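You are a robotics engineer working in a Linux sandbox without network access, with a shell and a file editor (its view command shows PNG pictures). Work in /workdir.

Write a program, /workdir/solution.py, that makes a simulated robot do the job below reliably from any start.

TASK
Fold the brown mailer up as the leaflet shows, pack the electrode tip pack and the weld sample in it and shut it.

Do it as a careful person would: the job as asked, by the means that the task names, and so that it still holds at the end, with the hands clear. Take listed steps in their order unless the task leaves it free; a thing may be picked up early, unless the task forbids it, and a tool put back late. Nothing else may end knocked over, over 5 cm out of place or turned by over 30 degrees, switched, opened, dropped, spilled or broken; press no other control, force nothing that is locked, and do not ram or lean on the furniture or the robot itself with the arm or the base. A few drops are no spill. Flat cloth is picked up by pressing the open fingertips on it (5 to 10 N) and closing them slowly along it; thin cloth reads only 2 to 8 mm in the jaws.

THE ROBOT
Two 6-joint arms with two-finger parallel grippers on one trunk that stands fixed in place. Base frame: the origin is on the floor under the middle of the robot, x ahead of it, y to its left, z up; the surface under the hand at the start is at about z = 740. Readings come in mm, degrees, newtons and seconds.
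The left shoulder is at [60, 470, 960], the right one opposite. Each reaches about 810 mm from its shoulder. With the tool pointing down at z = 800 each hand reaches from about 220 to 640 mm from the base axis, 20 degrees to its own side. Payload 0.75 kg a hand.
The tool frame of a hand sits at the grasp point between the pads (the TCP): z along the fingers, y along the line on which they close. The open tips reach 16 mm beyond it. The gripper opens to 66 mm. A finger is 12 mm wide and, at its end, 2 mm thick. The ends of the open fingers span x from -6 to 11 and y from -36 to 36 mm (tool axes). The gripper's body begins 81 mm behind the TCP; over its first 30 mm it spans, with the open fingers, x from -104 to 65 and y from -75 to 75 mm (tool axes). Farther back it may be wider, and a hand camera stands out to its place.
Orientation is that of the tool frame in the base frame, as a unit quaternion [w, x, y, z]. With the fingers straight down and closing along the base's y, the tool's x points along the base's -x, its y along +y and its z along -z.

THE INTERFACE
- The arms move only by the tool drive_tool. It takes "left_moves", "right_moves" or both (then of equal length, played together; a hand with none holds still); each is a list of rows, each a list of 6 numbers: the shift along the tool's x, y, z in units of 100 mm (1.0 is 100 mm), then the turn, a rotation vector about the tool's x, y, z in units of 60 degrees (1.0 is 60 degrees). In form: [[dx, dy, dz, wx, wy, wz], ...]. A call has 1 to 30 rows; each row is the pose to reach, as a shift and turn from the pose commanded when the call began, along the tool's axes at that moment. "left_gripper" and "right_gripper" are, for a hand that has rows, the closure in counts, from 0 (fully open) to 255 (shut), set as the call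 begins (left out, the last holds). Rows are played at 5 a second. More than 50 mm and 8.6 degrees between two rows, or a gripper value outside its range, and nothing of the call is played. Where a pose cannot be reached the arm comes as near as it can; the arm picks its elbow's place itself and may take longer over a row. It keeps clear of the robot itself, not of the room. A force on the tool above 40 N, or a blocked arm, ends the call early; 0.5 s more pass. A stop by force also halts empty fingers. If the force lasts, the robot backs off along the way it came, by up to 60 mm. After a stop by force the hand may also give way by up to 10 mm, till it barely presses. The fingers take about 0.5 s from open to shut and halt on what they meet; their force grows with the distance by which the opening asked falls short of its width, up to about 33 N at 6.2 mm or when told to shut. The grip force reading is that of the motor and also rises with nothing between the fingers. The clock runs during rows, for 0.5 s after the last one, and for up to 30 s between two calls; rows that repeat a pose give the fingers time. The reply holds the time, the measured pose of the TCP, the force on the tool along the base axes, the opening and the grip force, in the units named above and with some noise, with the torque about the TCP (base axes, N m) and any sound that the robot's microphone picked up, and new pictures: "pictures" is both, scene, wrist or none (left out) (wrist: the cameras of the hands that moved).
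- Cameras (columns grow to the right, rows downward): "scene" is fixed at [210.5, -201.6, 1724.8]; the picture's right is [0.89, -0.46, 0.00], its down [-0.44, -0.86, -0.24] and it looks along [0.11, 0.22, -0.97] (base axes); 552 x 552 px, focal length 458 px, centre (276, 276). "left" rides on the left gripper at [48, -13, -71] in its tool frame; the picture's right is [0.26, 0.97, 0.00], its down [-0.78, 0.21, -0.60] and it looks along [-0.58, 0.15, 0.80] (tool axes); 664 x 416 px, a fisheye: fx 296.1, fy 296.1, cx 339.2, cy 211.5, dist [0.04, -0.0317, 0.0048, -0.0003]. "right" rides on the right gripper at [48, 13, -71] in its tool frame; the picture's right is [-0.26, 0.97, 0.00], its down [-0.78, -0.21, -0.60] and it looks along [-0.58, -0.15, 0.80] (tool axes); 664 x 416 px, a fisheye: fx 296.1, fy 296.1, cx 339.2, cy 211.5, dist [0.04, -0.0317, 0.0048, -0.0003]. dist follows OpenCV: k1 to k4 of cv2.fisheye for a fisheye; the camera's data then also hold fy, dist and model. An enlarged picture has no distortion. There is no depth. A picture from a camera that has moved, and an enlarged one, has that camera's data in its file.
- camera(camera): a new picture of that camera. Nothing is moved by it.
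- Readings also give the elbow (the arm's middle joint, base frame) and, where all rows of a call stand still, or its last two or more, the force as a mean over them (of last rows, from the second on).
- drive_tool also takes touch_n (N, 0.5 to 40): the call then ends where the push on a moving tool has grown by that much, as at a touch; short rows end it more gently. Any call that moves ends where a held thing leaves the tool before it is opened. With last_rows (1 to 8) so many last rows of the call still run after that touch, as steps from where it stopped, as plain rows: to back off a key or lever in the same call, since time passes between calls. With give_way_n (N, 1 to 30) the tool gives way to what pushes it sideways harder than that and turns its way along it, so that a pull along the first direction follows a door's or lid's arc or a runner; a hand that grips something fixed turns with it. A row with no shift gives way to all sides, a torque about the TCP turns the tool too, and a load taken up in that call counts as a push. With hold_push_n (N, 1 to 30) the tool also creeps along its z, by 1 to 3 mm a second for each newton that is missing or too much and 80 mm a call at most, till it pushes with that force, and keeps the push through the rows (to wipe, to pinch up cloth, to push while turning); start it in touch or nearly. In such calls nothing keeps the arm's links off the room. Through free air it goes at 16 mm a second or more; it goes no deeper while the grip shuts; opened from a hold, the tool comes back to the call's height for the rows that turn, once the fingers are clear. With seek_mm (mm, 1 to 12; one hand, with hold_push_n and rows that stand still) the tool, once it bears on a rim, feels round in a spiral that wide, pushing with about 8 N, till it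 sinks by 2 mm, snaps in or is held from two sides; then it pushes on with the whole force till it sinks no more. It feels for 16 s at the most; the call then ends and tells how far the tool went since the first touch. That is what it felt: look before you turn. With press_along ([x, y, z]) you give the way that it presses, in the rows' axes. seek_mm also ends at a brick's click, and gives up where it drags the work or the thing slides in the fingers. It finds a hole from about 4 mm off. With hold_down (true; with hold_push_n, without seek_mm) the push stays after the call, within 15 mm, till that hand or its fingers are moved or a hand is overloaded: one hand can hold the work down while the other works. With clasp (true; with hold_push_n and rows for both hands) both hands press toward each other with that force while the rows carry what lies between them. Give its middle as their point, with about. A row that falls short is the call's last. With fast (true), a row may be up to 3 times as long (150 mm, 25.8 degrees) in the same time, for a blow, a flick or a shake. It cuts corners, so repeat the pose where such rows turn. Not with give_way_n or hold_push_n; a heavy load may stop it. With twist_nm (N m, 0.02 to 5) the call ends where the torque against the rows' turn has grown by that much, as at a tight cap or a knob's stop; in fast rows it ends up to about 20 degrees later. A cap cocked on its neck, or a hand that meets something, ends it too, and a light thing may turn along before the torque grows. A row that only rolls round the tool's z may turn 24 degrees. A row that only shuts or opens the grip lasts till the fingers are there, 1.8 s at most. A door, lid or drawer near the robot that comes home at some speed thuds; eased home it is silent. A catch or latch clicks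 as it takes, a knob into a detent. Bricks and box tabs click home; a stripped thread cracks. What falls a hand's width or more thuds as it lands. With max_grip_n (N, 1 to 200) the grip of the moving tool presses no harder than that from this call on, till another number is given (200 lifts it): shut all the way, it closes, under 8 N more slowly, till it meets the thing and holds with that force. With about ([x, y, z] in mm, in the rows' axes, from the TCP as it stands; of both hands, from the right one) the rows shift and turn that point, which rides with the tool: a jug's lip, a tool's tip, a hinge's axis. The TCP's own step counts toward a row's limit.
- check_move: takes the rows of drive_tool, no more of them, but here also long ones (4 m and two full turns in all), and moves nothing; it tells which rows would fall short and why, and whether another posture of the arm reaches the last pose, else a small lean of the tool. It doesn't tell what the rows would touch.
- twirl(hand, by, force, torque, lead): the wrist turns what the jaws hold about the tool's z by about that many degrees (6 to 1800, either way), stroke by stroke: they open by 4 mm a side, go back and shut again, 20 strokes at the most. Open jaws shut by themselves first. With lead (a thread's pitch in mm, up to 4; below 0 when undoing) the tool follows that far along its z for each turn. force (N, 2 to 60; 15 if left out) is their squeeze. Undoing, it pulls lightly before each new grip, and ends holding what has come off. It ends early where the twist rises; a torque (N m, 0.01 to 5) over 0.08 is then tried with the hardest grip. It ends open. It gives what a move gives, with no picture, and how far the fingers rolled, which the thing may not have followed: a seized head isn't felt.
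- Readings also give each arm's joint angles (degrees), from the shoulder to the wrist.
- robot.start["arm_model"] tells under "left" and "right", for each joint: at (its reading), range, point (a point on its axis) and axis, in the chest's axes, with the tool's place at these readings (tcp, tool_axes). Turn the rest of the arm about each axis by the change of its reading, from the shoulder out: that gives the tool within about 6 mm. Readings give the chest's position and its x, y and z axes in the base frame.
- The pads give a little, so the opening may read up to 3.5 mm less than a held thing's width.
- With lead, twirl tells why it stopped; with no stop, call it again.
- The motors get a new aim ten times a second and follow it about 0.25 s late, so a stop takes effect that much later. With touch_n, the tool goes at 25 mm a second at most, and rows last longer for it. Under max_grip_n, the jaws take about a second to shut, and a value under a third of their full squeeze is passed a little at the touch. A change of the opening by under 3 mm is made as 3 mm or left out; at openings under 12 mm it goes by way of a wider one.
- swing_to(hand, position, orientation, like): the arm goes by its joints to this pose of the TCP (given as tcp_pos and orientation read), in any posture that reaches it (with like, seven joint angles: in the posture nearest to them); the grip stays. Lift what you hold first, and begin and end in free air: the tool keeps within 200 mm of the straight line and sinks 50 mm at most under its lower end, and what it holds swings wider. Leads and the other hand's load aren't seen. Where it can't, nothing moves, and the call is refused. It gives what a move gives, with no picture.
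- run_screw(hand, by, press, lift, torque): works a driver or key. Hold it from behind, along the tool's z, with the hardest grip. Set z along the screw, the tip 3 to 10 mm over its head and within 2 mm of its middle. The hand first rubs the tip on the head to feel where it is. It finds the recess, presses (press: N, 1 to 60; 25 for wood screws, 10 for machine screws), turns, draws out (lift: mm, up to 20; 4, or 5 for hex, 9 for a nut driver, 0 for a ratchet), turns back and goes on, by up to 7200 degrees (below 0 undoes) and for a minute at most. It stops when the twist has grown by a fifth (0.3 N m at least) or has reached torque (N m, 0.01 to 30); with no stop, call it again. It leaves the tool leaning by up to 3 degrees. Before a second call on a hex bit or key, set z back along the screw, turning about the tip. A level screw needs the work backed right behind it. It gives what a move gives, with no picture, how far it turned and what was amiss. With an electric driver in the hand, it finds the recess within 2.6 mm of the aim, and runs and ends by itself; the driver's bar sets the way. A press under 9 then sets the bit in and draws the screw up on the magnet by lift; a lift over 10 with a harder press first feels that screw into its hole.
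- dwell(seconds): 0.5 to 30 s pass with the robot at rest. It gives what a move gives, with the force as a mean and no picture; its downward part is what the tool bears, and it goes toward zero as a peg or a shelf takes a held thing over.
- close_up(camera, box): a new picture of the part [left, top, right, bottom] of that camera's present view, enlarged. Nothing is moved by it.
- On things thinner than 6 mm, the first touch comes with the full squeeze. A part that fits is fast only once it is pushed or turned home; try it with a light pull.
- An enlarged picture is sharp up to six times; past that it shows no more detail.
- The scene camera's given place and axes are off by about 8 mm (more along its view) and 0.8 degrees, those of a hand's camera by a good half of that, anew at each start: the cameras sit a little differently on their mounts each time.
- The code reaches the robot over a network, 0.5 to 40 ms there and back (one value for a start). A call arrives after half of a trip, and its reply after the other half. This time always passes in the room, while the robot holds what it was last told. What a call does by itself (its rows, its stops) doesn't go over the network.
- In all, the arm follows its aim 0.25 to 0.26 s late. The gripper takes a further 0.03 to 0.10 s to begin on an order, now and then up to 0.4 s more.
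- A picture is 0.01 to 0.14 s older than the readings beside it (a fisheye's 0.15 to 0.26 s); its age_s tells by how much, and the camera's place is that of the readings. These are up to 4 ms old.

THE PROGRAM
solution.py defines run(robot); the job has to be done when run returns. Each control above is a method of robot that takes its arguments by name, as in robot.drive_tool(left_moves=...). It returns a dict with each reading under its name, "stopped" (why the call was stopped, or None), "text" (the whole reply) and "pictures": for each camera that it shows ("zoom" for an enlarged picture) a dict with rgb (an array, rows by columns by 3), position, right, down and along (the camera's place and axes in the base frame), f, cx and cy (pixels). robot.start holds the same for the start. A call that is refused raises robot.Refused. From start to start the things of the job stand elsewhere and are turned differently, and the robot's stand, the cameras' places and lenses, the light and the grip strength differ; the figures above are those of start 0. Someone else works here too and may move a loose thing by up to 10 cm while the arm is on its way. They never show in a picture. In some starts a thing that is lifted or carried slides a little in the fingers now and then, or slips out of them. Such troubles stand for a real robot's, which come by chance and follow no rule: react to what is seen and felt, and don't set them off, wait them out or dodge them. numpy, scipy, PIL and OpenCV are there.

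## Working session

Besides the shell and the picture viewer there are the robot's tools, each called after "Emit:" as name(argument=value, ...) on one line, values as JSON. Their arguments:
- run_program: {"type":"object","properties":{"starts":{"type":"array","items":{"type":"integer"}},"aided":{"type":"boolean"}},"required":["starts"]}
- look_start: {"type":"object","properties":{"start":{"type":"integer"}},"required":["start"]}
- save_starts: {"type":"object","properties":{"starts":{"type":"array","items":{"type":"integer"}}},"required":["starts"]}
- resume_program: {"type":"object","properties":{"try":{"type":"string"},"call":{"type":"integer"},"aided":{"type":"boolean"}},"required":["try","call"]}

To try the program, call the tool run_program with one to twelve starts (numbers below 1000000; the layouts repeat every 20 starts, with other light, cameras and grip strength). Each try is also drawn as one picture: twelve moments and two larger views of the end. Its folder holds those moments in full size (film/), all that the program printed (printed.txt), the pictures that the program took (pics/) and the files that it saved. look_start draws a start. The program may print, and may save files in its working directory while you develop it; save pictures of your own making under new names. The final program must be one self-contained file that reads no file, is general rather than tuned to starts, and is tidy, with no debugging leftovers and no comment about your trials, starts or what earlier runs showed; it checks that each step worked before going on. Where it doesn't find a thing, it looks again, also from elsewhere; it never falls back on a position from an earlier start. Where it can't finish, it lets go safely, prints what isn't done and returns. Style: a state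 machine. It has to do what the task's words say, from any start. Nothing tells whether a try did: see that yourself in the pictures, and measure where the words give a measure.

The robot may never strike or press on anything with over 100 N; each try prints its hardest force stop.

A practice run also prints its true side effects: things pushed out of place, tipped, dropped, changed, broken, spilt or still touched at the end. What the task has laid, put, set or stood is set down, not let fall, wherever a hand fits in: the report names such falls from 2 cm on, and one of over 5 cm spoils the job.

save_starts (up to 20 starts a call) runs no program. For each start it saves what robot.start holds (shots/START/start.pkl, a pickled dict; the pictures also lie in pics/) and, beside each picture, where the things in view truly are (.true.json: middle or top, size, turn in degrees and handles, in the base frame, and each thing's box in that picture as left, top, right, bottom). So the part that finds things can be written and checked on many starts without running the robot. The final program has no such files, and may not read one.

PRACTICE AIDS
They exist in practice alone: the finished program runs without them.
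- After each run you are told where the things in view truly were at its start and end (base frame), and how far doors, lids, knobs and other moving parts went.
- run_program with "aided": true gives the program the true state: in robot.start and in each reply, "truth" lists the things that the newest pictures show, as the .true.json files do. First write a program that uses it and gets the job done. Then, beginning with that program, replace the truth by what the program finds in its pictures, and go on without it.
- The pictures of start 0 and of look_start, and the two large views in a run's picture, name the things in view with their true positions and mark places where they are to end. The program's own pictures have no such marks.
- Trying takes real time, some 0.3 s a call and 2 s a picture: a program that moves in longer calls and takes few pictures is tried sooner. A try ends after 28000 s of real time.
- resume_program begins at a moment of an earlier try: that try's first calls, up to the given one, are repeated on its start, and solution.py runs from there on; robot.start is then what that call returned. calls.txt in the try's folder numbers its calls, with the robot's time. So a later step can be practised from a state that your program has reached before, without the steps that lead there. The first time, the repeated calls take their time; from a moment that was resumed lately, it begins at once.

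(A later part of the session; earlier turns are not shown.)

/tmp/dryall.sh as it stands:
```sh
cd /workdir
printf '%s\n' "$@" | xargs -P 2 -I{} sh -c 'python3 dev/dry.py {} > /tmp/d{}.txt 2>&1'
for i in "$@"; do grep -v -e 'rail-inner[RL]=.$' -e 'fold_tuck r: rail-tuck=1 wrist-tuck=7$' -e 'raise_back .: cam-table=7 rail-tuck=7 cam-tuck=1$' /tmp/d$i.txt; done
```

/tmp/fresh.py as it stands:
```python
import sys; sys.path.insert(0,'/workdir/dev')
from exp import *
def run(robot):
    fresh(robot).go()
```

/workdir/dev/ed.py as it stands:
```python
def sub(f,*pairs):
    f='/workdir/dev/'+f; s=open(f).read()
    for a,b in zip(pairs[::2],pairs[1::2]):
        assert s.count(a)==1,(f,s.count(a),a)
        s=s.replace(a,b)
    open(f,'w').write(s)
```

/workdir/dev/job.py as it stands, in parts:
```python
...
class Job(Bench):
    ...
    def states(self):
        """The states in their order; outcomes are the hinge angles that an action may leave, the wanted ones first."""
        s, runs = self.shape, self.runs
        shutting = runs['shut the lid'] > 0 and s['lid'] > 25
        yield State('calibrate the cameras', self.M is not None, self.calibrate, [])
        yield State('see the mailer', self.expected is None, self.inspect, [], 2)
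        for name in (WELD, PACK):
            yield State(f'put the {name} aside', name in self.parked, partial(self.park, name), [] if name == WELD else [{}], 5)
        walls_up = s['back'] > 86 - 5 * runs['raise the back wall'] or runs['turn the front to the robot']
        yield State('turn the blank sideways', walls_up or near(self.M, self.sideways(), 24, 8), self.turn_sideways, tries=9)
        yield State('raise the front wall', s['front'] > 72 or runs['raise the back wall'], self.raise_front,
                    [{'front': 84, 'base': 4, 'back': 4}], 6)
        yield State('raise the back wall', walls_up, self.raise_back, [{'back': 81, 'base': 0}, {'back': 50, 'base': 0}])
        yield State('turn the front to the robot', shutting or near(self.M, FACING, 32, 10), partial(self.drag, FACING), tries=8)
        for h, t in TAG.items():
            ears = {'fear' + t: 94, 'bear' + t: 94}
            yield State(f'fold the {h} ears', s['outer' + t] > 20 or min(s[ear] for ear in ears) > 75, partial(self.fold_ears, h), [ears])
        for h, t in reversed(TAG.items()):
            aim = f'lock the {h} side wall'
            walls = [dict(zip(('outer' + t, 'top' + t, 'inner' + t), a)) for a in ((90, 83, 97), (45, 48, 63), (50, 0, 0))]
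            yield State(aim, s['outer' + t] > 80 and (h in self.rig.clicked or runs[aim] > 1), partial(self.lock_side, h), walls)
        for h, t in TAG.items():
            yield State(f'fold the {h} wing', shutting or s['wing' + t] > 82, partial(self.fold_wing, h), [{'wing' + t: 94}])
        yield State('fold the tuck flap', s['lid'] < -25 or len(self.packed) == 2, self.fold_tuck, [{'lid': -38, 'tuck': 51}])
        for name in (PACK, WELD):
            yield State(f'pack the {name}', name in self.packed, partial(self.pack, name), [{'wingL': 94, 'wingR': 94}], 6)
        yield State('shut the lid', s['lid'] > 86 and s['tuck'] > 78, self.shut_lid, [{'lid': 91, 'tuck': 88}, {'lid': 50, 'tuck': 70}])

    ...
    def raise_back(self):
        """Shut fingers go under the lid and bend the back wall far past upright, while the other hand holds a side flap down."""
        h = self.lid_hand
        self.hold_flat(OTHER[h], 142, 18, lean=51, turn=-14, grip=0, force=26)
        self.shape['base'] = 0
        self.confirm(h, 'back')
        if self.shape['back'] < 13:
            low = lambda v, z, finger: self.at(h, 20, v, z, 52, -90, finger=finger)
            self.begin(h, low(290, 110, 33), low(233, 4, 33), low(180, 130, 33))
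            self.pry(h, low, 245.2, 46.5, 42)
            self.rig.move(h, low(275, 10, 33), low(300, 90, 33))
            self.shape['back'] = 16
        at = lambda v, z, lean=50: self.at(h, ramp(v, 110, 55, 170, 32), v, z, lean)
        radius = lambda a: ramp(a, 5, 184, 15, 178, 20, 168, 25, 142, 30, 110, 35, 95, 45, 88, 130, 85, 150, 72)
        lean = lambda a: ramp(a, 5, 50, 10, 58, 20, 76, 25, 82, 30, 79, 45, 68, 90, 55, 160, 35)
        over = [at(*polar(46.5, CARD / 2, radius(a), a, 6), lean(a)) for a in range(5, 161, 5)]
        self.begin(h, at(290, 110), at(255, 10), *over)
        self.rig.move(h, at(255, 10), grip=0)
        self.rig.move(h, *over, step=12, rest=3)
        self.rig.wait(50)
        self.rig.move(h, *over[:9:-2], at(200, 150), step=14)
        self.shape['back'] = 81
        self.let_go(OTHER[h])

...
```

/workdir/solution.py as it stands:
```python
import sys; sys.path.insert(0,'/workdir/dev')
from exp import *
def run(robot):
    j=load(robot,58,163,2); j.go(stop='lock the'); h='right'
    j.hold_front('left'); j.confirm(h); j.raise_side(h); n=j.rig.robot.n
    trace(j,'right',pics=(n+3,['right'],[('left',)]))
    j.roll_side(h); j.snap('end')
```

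```bash
cd /workdir; sed -n 278,395p dev/job.py
```

```text
            unchanged = {name: self.shape[name] for name in state.outcomes[0]}
            self.expected = state.outcomes + [unchanged] * bool(unchanged)
        try:
            state.action()
        except Trouble as trouble:
            print(f'trying to {state.aim}: {trouble}')
            self.back_off()

    def inspect(self):
        self.locate(guesses=self.expected, doubtful=list(self.expected[0]))
        self.expected = None
        del self.runs['see the mailer']

    def run(self):
        while (state := next((state for state in self.states() if not state.done), None)) and self.runs[state.aim] < state.tries:
            self.step(state)
        for h in SIDES:
            with suppress(Trouble):
                self.rest(h)
        print(f'not done: could not {state.aim}, nor do what comes after it' if state else 'done: the mailer is folded, packed and shut')

    # ------------------------------------------------------------ getting ready

    def calibrate(self):
        for h in SIDES:
            self.rest(h)
        M = search_mailer([self.rig.scene_view()], FACING, {}, 300, range(0, 360, 6))
        middle = apply(M, [0, 50, 0])
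        calibration = Calibration(self.rig, M)
        if not calibration.add(self.rig.scene_view(middle, 270)):
            raise Trouble('the blank was not found')
        for h, k in SIDES.items():
            target = np.array([np.clip(middle[0], 350, 410), k * max(k * middle[1], -30), TABLE])
            if sum(calibration.add(self.look(h, target, far, tilt), h) for far, tilt in CALIBRATION_LOOKS) < 5:
                raise Trouble(f'the {h} camera saw too little of the blank')
            self.rest(h)
        fit = fit_mailer([self.rig.scene_view(middle, 270)], calibration.M, [{}], ())
        if not fit or not near(fit[0], calibration.M, 3, 1):
            raise Trouble('the blank has moved')
        self.M = calibration.M
        self.lid_hand = 'left' if abs(yaw_of(self.M)) <= 95 else 'right'

    def hand_for(self, name):
        if name not in self.items:
            self.survey([other for other in (PACK, WELD) if other not in self.packed])
        return 'left' if self.items[name][1, 3] > 0 else 'right'

    def park(self, name):
        """Sets an item down at the side of the table, clear of the blank and of the hands."""
        h = self.hand_for(name)
        others = [item for other, item in self.items.items() if other != name]
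        spots = (flat(x, SIDES[h] * y, 0) for x, y in ((400, 385), (400, 500), (500, 385), (310, 450)))
        spot = next(spot for spot in spots if all(gap(spot, item)[0] > 105 for item in others))
        grasps = [hand_pose(h, pose(rot([0, 0, 1], turn)), 0, 0, 9, lean) for lean in (0, 15, -15, 28, -28) for turn in (0, 180)]
        A, (B,) = self.pick(h, name, [(grasp, [spot @ flat(0, 0, turn, 0) @ grasp]) for grasp in grasps for turn in (0, 180)])
        self.carried[h] = [raised(A, 10), A]
        self.rig.move(h, raised(A, 10), raised(B, 10), B, step=14)
        self.check_grip(h, name)
        self.rig.move(h, grip=OPEN, max_grip_n=200, rest=2)
        del self.carried[h]
        self.rig.move(h, raised(B, 100))
        self.items[name] = spot @ flat(0, 0, 90, 0)
        self.parked.add(name)

    def sideways(self):
        k = SIDES[self.lid_hand]
        return flat(360, -60 * k, 90 - 90 * k)

    def turn_sideways(self):
        """Slides the flat blank under both hands until the lid lies toward one of them, as far as they reach in one stroke."""
        goal = self.sideways()
        if self.shape['front'] > 60:
            return self.drag(goal)
        goal = goal @ flat(0, 0, np.clip(wrap(yaw_of(goal) - yaw_of(self.M)), -6, 6), 0)
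        farthest = lambda T: apply(T, RIM)[:, 0].max()
        room = max(farthest(self.M), 585)
        path = [self.M, *between(self.M, goal, count(self.M, goal, 12, 5))]
        path = [pose(None, [min(room - farthest(T), 0), 0, 0]) @ T for T in path]
        tracks = np.array([apply(T, SPOTS) for T in path]) - [0, 0, TABLE]
        for n in range(len(path), 1, -1):
            x, y = tracks[:n, :, 0], tracks[:n, :, 1]
            strain = {h: (np.maximum(np.hypot(x - 60, y - 470 * k) - 520, 0) + 4 * np.maximum(310 - x, x - 480).clip(0)).max(0)
                      for h, k in SIDES.items()}
            apart = (y[:, :, None] - y[:, None, :]).min(0)
            cost = strain['left'][:, None] + strain['right'] + np.abs(apart - 170)
            cost[(apart < 100) | (strain['left'][:, None] > 150) | (strain['right'] > 150)] = np.inf
            if np.isfinite(cost.min()):
                break
        else:
            raise Trouble('the hands do not reach the blank')
        spots = dict(zip(SIDES, np.unravel_index(cost.argmin(), cost.shape)))
        ways = {h: [hand_pose(h, BENCH, p[0], SIDES[h] * p[1], 6, 40) for p in tracks[:n, i]] for h, i in spots.items()}
        for h, way in ways.items():
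            self.begin(h, raised(way[0], 90), *way)
        self.rig.together({h: [raised(way[0], 12)] for h, way in ways.items()}, grip=0)
        self.rig.together({h: way[:1] for h, way in ways.items()}, step=4)
        self.rig.press(7, *SIDES)
        self.rig.together({h: way[1:] for h, way in ways.items()}, step=10, rest=2)
        self.M = path[n - 1]
        self.rig.press(0, *SIDES)
        self.rig.together({h: [raised(way[-1], 90)] for h, way in ways.items()})

    # ------------------------------------------------------------ folding

    def feel_floor(self, h, T):
        """Lowers a fingertip toward a pose just under the table's top and tells how far above that it stays."""
        self.rig.move(h, T, step=3)
        return self.lag(h)[1]

    def lift_edge(self, h, u, edge, crease, angle):
        """Raises panels off the table: a fingertip bears on their cut edge and takes it round the crease."""
        at = lambda v, z: self.at(h, u, v, z, 8, -90, finger=23)
        reach = edge - crease
        self.begin(h, at(edge + 8, 110), at(edge - 10, 0), at(crease + 30, 45), at(edge + 30, 110))
        self.rig.move(h, at(edge + 8, 10), grip=46)
        floor = self.feel_floor(h, at(edge + 8, -3)) - 3
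        self.rig.move(h, at(edge + 6, floor - 1), at(edge - 6, floor - 1), step=3, rest=1)
        crease += self.lag(h)[0] - 6
```

```bash
cd /workdir; cat dev/rig.py; cat dev/exp.py
```

```text
from see import *
from collections import Counter
from contextlib import suppress
from functools import partial
from typing import Callable, NamedTuple

# ---------------------------------------------------------------- arms

SIDES = {'left': 1, 'right': -1}
TIP = 16.0
OPEN = 66.0


class Trouble(Exception):
    """A step did not do what it should."""


class Slipped(Trouble):
    """What the jaws held has left them."""


def read_pose(reply, side):
    R = Rot.from_quat(reply[side + '_orientation'], scalar_first=True).as_matrix()
    return pose(R, reply[side + '_tcp_pos'])


class Kin:
    """The kinematics of an arm, over the six of its listed joints that move."""

    USED = [0, 1, 3, 4, 5, 6]

    def __init__(self, start, side):
        model = start['arm_model'][side]
        chest = pose(np.array(start['chest axes']).T, start['chest position'])
        self.at = np.array(model['at'])[self.USED]
        self.range = np.array(model['range'])[self.USED]
        self.point = apply(chest, np.array(model['point'])[self.USED])
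        self.axis = np.array([unit(a) for a in np.array(model['axis'])[self.USED]]) @ chest[:3, :3].T
        self.home = chest @ pose(Rot.from_matrix(np.array(model['tool_axes']).T).as_matrix(), model['tcp'])

    def chain(self, q):
        """The tool's pose, and a point and the axis of every joint."""
        T, points, axes = np.eye(4), [], []
        for point, axis, angle in zip(self.point, self.axis, np.asarray(q) - self.at):
            points.append(T[:3, :3] @ point + T[:3, 3])
            axes.append(T[:3, :3] @ axis)
            T = T @ turn_about(point, axis, angle)
        return T @ self.home, np.array(points), np.array(axes)

    def fk(self, q):
        return self.chain(q)[0]

    def jac(self, q):
        T, points, axes = self.chain(q)
        return T, np.vstack([np.radians(np.cross(axes, T[:3, 3] - points)).T, axes.T])

    def ik(self, T, q):
        """The joint angles near q that put the tool at T, and the error that is left."""
        q, weight = np.array(q, float), np.repeat([1.0, 3.0], 3)
        for _ in range(60):
            now, J = self.jac(q)
            error = np.r_[T[:3, 3] - now[:3, 3], rotvec(T[:3, :3] @ now[:3, :3].T)] * weight
            if np.linalg.norm(error) < 0.02:
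                break
            J = J * weight[:, None]
            step = np.linalg.solve(J.T @ J + 1e-3 * np.eye(6), J.T @ error)
            q = np.clip(q + step * min(1, 20 / np.abs(step).max()), *self.range.T)
        return q, np.linalg.norm(error)


class Arm:
    """One arm: its calibrated kinematics and the command that its soft joints follow."""

    STIFFNESS = np.array([2.5, 4.6, 4.2, 0.7, 2.0, 0.3])
    SAG = np.array([0, 1.2, 0.42, 0, 0.1, 0])
    PLAY = np.array([0.2, 1.12, 0.6, 0.35, 0.28, 0.35])
    REVERSAL = np.array([0.06, 0.1, 0.1, 0.3, 0.3, 0.3])
    WRISTS = [(q4, q5, q6) for q4, q5 in ((0, 60), (90, 40), (-90, 40), (0, -40), (90, -40), (-90, -40))
              for q6 in (-130, 0, 130)]

    def __init__(self, start, side):
        self.side, self.kin = side, Kin(start, side)
        self.offset = np.zeros(6)
        self.mount = inv(read_pose(start, side)) @ camera_pose(start['pictures'][side])
        self.push = np.zeros(3)
        self.update(start)
        self.resume()

    def update(self, reply):
        self.q, _ = self.kin.ik(read_pose(reply, self.side), np.array(reply[self.side + '_joint angles'])[Kin.USED])
        self.opening = reply[self.side + '_opening']
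        self.pinching = reply[self.side + '_grip_force'] > 8 and self.opening > 0.8

    def resume(self):
        """After a stop the robot holds the arm where it is."""
        self.cmd, self.goal_q = self.kin.fk(self.q - self.SAG), self.q.copy()
        self.drift, self.load = np.zeros(6), np.zeros(3)

    @property
    def T(self):
        return self.kin.fk(self.q + self.offset)

    @property
    def goal(self):
        return self.kin.fk(self.goal_q + self.offset)

    def solve(self, T, seed):
        q, err = self.kin.ik(T, seed + self.offset)
        return q - self.offset, err

    def track(self, poses, q):
        """The joint goals for poses that follow each other closely, or None if the arm cannot keep to them."""
        out = []
        for T in poses:
            new, err = self.solve(T, q)
            if err > 1 or np.abs(new - q).max() > 30:
                return None
            out.append(q := new)
        return out

    def postures(self, way):
        """The postures at the start of a way from which all of it stays clear of joint limits and of the straight wrist, best first."""
        poses = [T for A, B in zip(way, way[1:]) for T in between(A, B, count(A, B, 40, 8))]
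        tried, ranked = [], []
        for wrist in self.WRISTS:
            q, err = self.solve(way[0], np.r_[50, 30, 90, wrist])
            if err > 0.5 or any(np.abs(q - other).max() < 5 for other in tried):
                continue
            tried.append(q)
            rest = self.track(poses, q)
            if rest is not None:
                Q = np.array([q] + rest)
                room = min((Q - self.kin.range[:, 0]).min(), (self.kin.range[:, 1] - Q).min(), np.abs(Q[:, 4]).min() - 9)
                if room > 2:
                    ranked.append((np.abs(q - self.goal_q)[3:].max() / 40 + 3 * (q[4] < 0) - min(room, 14), q))
        return [q for _, q in sorted(ranked, key=lambda entry: entry[0])]

    def commands(self, goals):
        """The poses to command so that sagging, sticky joints reach these goals and press with the wanted push."""
        out, last = [], self.q
        for q in goals:
            self.drift = np.clip(self.drift + (q - last) / self.REVERSAL, -1, 1)
            self.load = self.load + np.clip(self.push - self.load, -5, 5)
            wind = np.degrees(self.kin.jac(q)[1][:3]).T @ self.load / 1000 / self.STIFFNESS
            out.append(self.kin.fk(q - self.SAG + self.PLAY * self.drift + wind))
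            last = q
        return out


class Rig:
    """The robot's controls, in terms of true poses of its hands; clicked holds the hands at whose move a click was heard."""

    def __init__(self, robot):
        self.robot = robot
        self.arm = {h: Arm(robot.start, h) for h in SIDES}
        self.scene = camera_pose(robot.start['pictures']['scene'])
        self.clicked = set()

    def call(self, name, **args):
        try:
            reply = getattr(self.robot, name)(**args)
        except self.robot.Refused as refusal:
            raise Trouble(f'{name} was refused: {refusal}') from None
        if 'left_tcp_pos' in reply:
            for arm in self.arm.values():
                arm.update(reply)
        if 'heard: click' in reply['text']:
            self.clicked |= {h for h in SIDES if h + '_moves' in args}
        return reply

    def wait(self, seconds):
        while seconds > 0:
            self.call('dwell', seconds=min(seconds, 30))
            seconds -= 30

    def swing(self, h, q):
        """Takes a free hand to a posture by its joints."""
        arm = self.arm[h]
        aim_q = q - arm.SAG
        T = arm.kin.fk(aim_q)
        reply = self.call('swing_to', hand=h, position=T[:3, 3].tolist(), like=np.insert(aim_q, 2, 0).tolist(),
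                          orientation=Rot.from_matrix(T[:3, :3]).as_quat(scalar_first=True).tolist())
        arm.resume()
        if reply['stopped']:
            raise Trouble(f'the {h} arm was stopped: {reply["stopped"]}')
        arm.cmd, arm.goal_q = T, q

    def play(self, goals, grip=None, pictures='none', **options):
        """Plays the joint goals of one or both hands, one a row."""
        rows = max(map(len, goals.values()))
        for i in range(0, rows, 30):
            for h, qs in goals.items():
                arm = self.arm[h]
                poses = arm.commands(qs[i:i + 30])
                steps = [inv(arm.cmd) @ T for T in poses]
                options[h + '_moves'] = [np.r_[D[:3, 3] / 100, rotvec(D[:3, :3]) / 60].tolist() for D in steps]
                if grip is not None:
                    options[h + '_gripper'] = int(np.clip(round(255 * (1 - grip / OPEN)), 0, 255))
                arm.cmd, arm.goal_q = poses[-1], qs[i:i + 30][-1]
            reply = self.call('drive_tool', pictures=pictures if i + 30 >= rows else 'none', **options)
            if reply['stopped'] or 'out of reach' in reply['text']:
                for h in goals:
                    self.arm[h].resume()
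                told = [line for line in reply['text'].split('\n') if 'stopped' in line or 'reach' in line]
                raise (Slipped if 'left the tool' in reply['text'] else Trouble)('a move was cut short: ' + ' '.join(told))
        return reply

    def together(self, ways, step=22.0, turn=5.0, rest=0, **options):
        """Takes hands along straight lines through their poses; step and turn are the most per row, rest adds rows that stand still."""
        legs = {h: list(zip([self.arm[h].goal, *way], way)) for h, way in ways.items()}
        counts = np.max([[count(A, B, step, turn) for A, B in pairs] for pairs in legs.values()], axis=0)
        goals = {}
        for h, pairs in legs.items():
            arm = self.arm[h]
            qs = arm.track([T for (A, B), n in zip(pairs, counts) for T in between(A, B, n)], arm.goal_q)
            if qs is None:
                raise Trouble(f'the {h} hand cannot reach {ways[h][-1][:3, 3].round()}')
            qs = qs or [arm.goal_q]
            goals[h] = qs + qs[-1:] * rest
        return self.play(goals, **options)

    def move(self, h, *way, **options):
        return self.together({h: way}, **options)

    def squeeze(self, h, T, grip, **options):
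        """Narrows the jaws on card that yields, which the robot may take for a slip, while the hand goes to a pose."""
        for _ in range(3):
            try:
                return self.move(h, T, grip=grip, **options)
            except Slipped:
                pass
        return self.move(h, T, grip=grip, **options)

    def press(self, newtons, *hands, inward=0):
        """Makes hands press down, and toward the other hand, where they stand; with 0 they stop pressing."""
        for h in hands:
            self.arm[h].push = np.array([0, -SIDES[h] * inward, -newtons], float)
        self.together({h: [] for h in hands}, rest=int(max(np.abs(self.arm[h].push - self.arm[h].load).max() for h in hands) / 5))

    def hand_view(self, h):
        if self.arm[h].opening < OPEN - 5:
            self.move(h, grip=OPEN, rest=2)
        self.wait(0.5)
        picture, arm = self.call('camera', camera=h)['pictures'][h], self.arm[h]
        return View(picture, arm.T @ arm.mount, HAND_SLACK)

    def scene_view(self, point=None, radius=None):
        """The scene camera's whole picture, or an enlargement of what lies round a point."""
        if point is None:
            return View(self.call('camera', camera='scene')['pictures']['scene'], self.scene, SCENE_SLACK)
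        whole = View(self.robot.start['pictures']['scene'], self.scene, SCENE_SLACK)
        size = np.array(whole.card.shape[::-1])
        half = min(radius * whole.f[0] / np.linalg.norm(point - self.scene[:3, 3]), size.min() / 2)
        middle = np.clip(whole.project(point), half, size - half)
        box = np.r_[middle - half, middle + half].astype(int).tolist()
        return View(self.call('close_up', camera='scene', box=box)['pictures']['zoom'], self.scene, SCENE_SLACK)


def hand_pose(h, frame, u, v, z, lean=0, roll=0, turn=0, back=0, pitch=0, finger=0):
    """A pose of a hand in a frame on the table; the two hands mirror each other.

    The middle between the fingertips is u ahead, v to the hand's own side and z up. The hand leans outward by lean and
    toward the robot by back; pitch then tips all of it toward the robot and turn swings it about the upright.
    At roll 0 its camera is outside and it closes along u.
    With finger, the point that far outward along the closing line is placed instead of the middle.
    """
    k = SIDES[h]
    R = (rot([0, 0, 1], k * turn) @ rot([0, 1, 0], -pitch) @ rot([1, 0, 0], -k * lean) @ rot([0, 1, 0], -back)
         @ np.array([[0, k, 0], [k, 0, 0], [0, 0, -1]]) @ rot([0, 0, 1], k * roll))
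    outward = R[:, 1] * np.sign(k * R[1, 1] - R[2, 1])
    return frame @ pose(R, np.array([u, k * v, z]) - TIP * R[:, 2] - finger * outward)
"""Development harness: checkpoints, truth, contact sheets."""
from job import *
import pickle,os,glob,cv2
np.set_printoptions(precision=1,suppress=True,linewidth=200)
def log(*a):
    with open('log.txt','a') as f: print(*a,file=f)
class Count:
    def __init__(s,robot,n): s._r=robot; s.n=n; s.start=robot.start; s.Refused=robot.Refused; s.truth=None; s.t=0
    def __getattr__(s,k):
        f=getattr(s._r,k)
        def g(**a):
            s.n+=1; r=f(**a); s.truth=r.get('truth') or s.truth; s.t=r.get('time',s.t); s.reply=r
            odd=[l for l in r['text'].split('\n') if l.strip() and not l.startswith(('time','left_','right_','chest','truth','picture','stopped','stops so','left j','right j'))]
            if odd and k not in('camera','close_up'): log('  ?',s.n,*[l[:150] for l in odd[:3]])
            return r
        return g
PICS=[]
def sheet():
    rows=[[]]
    for im in PICS[-15:]:
        if sum(i.shape[1] for i in rows[-1])+im.shape[1]>1750: rows.append([])
        rows[-1].append(im)
    rows=[np.hstack(r) for r in rows]; W=max(r.shape[1] for r in rows)
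    cv2.imwrite('/workdir/view/a.png',np.vstack([np.pad(r,((0,0),(0,W-r.shape[1]),(0,0))) for r in rows]))
SHORT={'front wall':'front','back wall':'back','tuck flap':'tuck','lid':'lid'}
for s,t in (('left','L'),('right','R')):
    for a,b in (('front ear','fear'),('back ear','bear'),('lid wing','wing'),('outer wall','outer'),('wall top','top'),('inner wall','inner')): SHORT[f'{s} {a}']=b+t
def angles_of(tr): return {SHORT[t['name'][13:]]:t['now'] for t in tr or [] if 'now' in t}
def mailer_of(tr):
    m=[t for t in tr or [] if t['name']=='brown mailer']
    if not m: return None
    m=m[0]; c=np.array(m['centre']); yaw=m['yaw']; num=den=0; A=angles_of(tr)
    for t in tr:
        n=SHORT.get(t['name'][13:])
        if n and abs(m['tilt'])<1:
            F=panel_frames(A)
            if n[:-1] in('outer','top','inner') and all(abs(A.get(p+n[-1],99))<60 for p in ('outer',)) or n in('lid','tuck') and abs(A.get('back',99))<20:
                a={'L':180,'R':0}.get(n[-1],90); v=(np.array(t['centre'])-c)[:2]; w=v@v
                num+=w*wrap(np.degrees(np.arctan2(v[1],v[0]))-a-yaw); den+=w
    return flat(c[0],c[1],yaw+(np.clip(num/den,-.5,.5) if den else 0))
SEEN=[]
def _logged(f,kind):
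    def g(self,*a,**k):
        v=f(self,*a,**k); rb=self.robot; r=rb.reply; h=a[0] if kind=='hand' else None
        pic=list(r['pictures'].values())[0]
        SEEN.append(dict(n=rb.n,h=h,pic=pic,T=v.T.copy(),slack=v.slack,truth=r.get('truth'),q=h and self.arm[h].q.copy())); del SEEN[:-12]
        return v
    return g
Rig.hand_view=_logged(Rig.hand_view,'hand'); Rig.scene_view=_logged(Rig.scene_view,'scene')
def folder(run,start='*'): return glob.glob(f'/workdir/runs/{run:03d}_start{start}')[0]
def records(run,start='*',name='looks.pkl'):
    out=[]
    with open(folder(run,start)+'/'+name,'rb') as f:
        while f.peek(1): out.append(pickle.load(f))
    return out
def views_of(rec): return [View(s['pic'],s['T'],s['slack']) for s in rec['seen']]
def keep(**rec):
    if os.getcwd()!='/tmp/dry':
        with open('looks.pkl','ab') as o: pickle.dump(rec,o)
def fmt(T): return f'({T[0,3]:.0f},{T[1,3]:.0f},{yaw_of(T):.0f})'
class Dev(Job):
    stop=None
    def truth(self): return sum((s['truth'] or [] for s in SEEN),[])
    def snap(self,tag,cam='scene',size=190,at=(0,10,50)):
        rb=self.rig.robot; keepn=SEEN[:]
        v=self.rig.scene_view(apply(self.M,at),size) if cam=='scene' else View(rb.camera(camera=cam)['pictures'][cam],np.eye(4),0); SEEN[:]=keepn
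        log(f'[{rb.n}] {tag}',*(f'{n}={a:.0f}' for n,a in sorted(angles_of(rb.truth).items()) if abs(a)>1.5))
        im=(255*(v.rgb[...,::-1]/255.)**.75).astype(np.uint8); im=cv2.resize(im,(int(im.shape[1]*350/im.shape[0]),350),interpolation=cv2.INTER_AREA)
        cv2.putText(im,tag,(5,18),0,.6,(0,255,255),2); PICS.append(im); sheet()
    def calibrate(self):
        super().calibrate(); Mt=mailer_of(self.truth())
        self.gauge=self.M@inv(Mt) if Mt is not None else np.eye(4); log('gauge',fmt(self.M),self.gauge[:2,3],*(a.offset for a in self.arm.values()))
    def locate(self,hands=SIDES,guesses=({},),doubtful=()):
        SEEN.clear(); M0,s0=self.M,self.shape.copy(); ok=False
        try: super().locate(hands,guesses,doubtful); ok=True
        finally:
            tr=self.truth(); Mt=mailer_of(tr); A=angles_of(tr); err=''
            keep(kind='locate',seen=SEEN[:],M0=M0,s0=s0,guesses=guesses,doubtful=doubtful,M=self.M,shape=self.shape.copy(),gauge=self.gauge,ok=ok)
            if Mt is not None: Mt=self.gauge@Mt; err=f'err {(self.M-Mt)[:2,3]} {wrap(yaw_of(self.M)-yaw_of(Mt)):.1f}'
            log(f'   see[{self.rig.robot.n}]',len(SEEN),fmt(self.M),err,*(f'{n}={a:.0f}/{A[n]:.0f}' if n in A else f'{n}={a:.0f}' for n,a in self.shape.items() if n in doubtful or abs(a-A.get(n,a))>(12 if 'ear' in n else 6)))
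    def items_err(self,tag):
        tr={t['name']:t for t in self.truth()}; out=[]
        for n,T in self.items.items():
            if n in tr: Tt=self.gauge@flat(*tr[n]['centre'][:2],tr[n]['yaw']); out.append(f'{n[:4]} {fmt(T)} err {(T-Tt)[:2,3]} {wrap(yaw_of(T)-yaw_of(Tt),180):.0f}')
            else: out.append(f'{n[:4]} {fmt(T)}')
        log('  ',tag,*out)
    def survey(self,names):
        SEEN.clear()
        try: super().survey(names)
        finally: keep(kind='survey',seen=SEEN[:],M=self.M,shape=self.shape.copy(),gauge=self.gauge); self.items_err('survey')
    def pick(self,h,name,grasps):
        SEEN.clear(); was=self.items[name]; A=None
        try: A,r=super().pick(h,name,grasps); return A,r
        finally:
            keep(kind='pick',seen=SEEN[:],M=self.M,shape=self.shape.copy(),gauge=self.gauge,item=was,name=name)
            t=[t for t in self.truth() if t['name']==name]
            log('   pick',name[:4],len(SEEN)//2,f'o{self.arm[h].opening:.1f}',t and A is not None and apply(A,[0,0,TIP])[:2]-apply(self.gauge,t[-1]['centre'])[:2])
    def hold_front(self,h,*a):
        super().hold_front(h,*a); log(f'   hold {h} o{self.arm[h].opening:.1f} g{self.rig.robot.reply[h+"_grip_force"]:.0f} lag',np.array(self.lag(h)))
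    def hold_flat(self,h,*a,**k):
        super().hold_flat(h,*a,**k); log(f'   flat {h} lag',np.array(self.lag(h)))
    def step(self,state):
        rb=self.rig.robot
        if self.stop and self.stop in state.aim: raise SystemExit
        self.n=rb.n; self.rig.robot=None; pickle.dump(self,open(f'{rb.n}.pkl','wb')); self.rig.robot=rb
        def act():
            try: state.action()
            except Trouble as t: log('   TROUBLE',rb.n,t); raise
        if state.aim!='see the mailer': log(f'[{rb.n} {rb.t:.0f}s] {state.aim}')
        super().step(state._replace(action=act))
    def go(self,stop=None):
        self.stop=stop
        try: self.run()
        except SystemExit: pass
        print('runs:',*(f'{k}={n};' for k,n in self.runs.items() if n>1))
def load(robot,run,n,start='*'):
    j=pickle.load(open(f'{folder(run,start)}/{n}.pkl','rb')); j.rig.__dict__.setdefault('clicked',set()); j.shape.setdefault('base',0); j.rig.robot=Count(robot,j.n); j.rig.robot.start=pickle.load(open(f'{folder(run,start)}/start.pkl','rb')); pickle.dump(j.rig.robot.start,open('start.pkl','wb')); return j
def fresh(robot):
    pickle.dump(dict(robot.start),open('start.pkl','wb')); return Dev(Count(robot,0))
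def trace(j,*hands,pics=None):
    """Prints tip place in the work frame and force after every move."""
    op=Rig.play
    def play(self,goals,**k):
        try: return op(self,goals,**k)
        finally:
            F=inv(j.M@pose(rot([0,0,1],-90*round(yaw_of(j.M)/90)))); out=[]
            for h in hands:
                a=self.arm[h]; p=apply(F@a.T,[0,0,TIP]); out.append(f"{h[0]} {p.round().astype(int)} e{(p-apply(F@a.goal,[0,0,TIP])).round().astype(int)} F{np.array(self.robot.reply.get(h+'_wrist_force',[0])).round().astype(int)} o{a.opening:.0f}")
            log(self.robot.n,*out)
            if pics and self.robot.n>=pics[0] and any(h in goals for h in pics[1]):
                for c in pics[2]: j.snap(str(self.robot.n),*c)
    Rig.play=play
def fine(j,h,lo,hi,rows=2,cam=('scene',230,(0,40,20)),every=1):
    """Splits the moves of hand h between calls lo and hi (counted without the extra calls) into short calls with snapshots."""
    op=Rig.play; st={'extra':0,'i':0}
    def play(self,goals,**k):
        n=self.robot.n-st['extra']+1
        if h not in goals or not lo<=n<=hi: return op(self,goals,**k)
        n0=self.robot.n; L=len(goals[h])
        for i in range(0,L,rows):
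            r=op(self,{s:g[i:i+rows] for s,g in goals.items()},**k); st['i']+=1
            if st['i']%every==0: j.snap(f'{n}.{i}',*cam)
        st['extra']+=self.robot.n-n0-(L+29)//30
        return r
    Rig.play=play
```

```bash
cd /workdir; cp /tmp/fresh.py solution.py; time bash /tmp/dryall.sh 0 5
```

```text
0 799s ! again raise the back wall
   raise_back/hold_flat l: rail-easel=14
   raise_back r: cam-table=7 rail-tuck=1 cam-tuck=2 wrist-tuck=1 rail-lid=0 rail-wingL=0 d405-tuck=2 cam-lid=1 wrist-lid=1 wrist-wingL=1
   raise_back/let_go l: rail-easel=14
   drag l: d405-lid=1 d405-tuck=0 d405-wingR=8 wrist-lid=5 wrist-tuck=2 rail-wingR=7
5 794s ! again raise the back wall
   park/pick r: rail-plate=13
   raise_back l: cam-table=7 rail-tuck=1 cam-tuck=2 wrist-tuck=1 rail-lid=0 rail-wingR=0 d405-tuck=2 cam-lid=1 wrist-lid=1 wrist-wingR=1
   drag r: d405-lid=1 d405-tuck=0 d405-wingL=8 wrist-tuck=8
real	0m36.395s
user	1m10.970s
sys	0m0.776s
```

```bash
cd /workdir; python3 - <<'E'
import sys; sys.path.insert(0,'dev')
from ed import sub
sub('job.py', "[{'back': 81, 'base': 0}, {'back': 50", "[{'back': 84, 'base': 0}, {'back': 50", "self.shape['back'] = 81", "self.shape['back'] = 84")
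E
cp /tmp/fresh.py solution.py; time bash /tmp/dryall.sh 0 5
```

```text
0 709s
   raise_back/hold_flat l: rail-easel=14
   raise_back r: cam-table=7 rail-tuck=2 cam-tuck=2
   raise_back/let_go l: rail-easel=14
   drag l: d405-lid=2 d405-tuck=1 d405-wingR=7 wrist-lid=4 wrist-tuck=1 rail-lid=3 rail-wingR=2 rail-tuck=6
   fold_tuck r: rail-tuck=1 rail-lid=6 wrist-tuck=6
5 706s
   park/pick r: rail-plate=13
   raise_back l: cam-table=7 rail-tuck=2 cam-tuck=2
   drag r: d405-tuck=0 d405-lid=1 d405-wingL=7 rail-lid=6 wrist-tuck=1 wrist-lid=4
   fold_tuck r: rail-tuck=1 rail-lid=6 wrist-tuck=6
real	0m33.922s
user	1m5.695s
sys	0m0.662s
```

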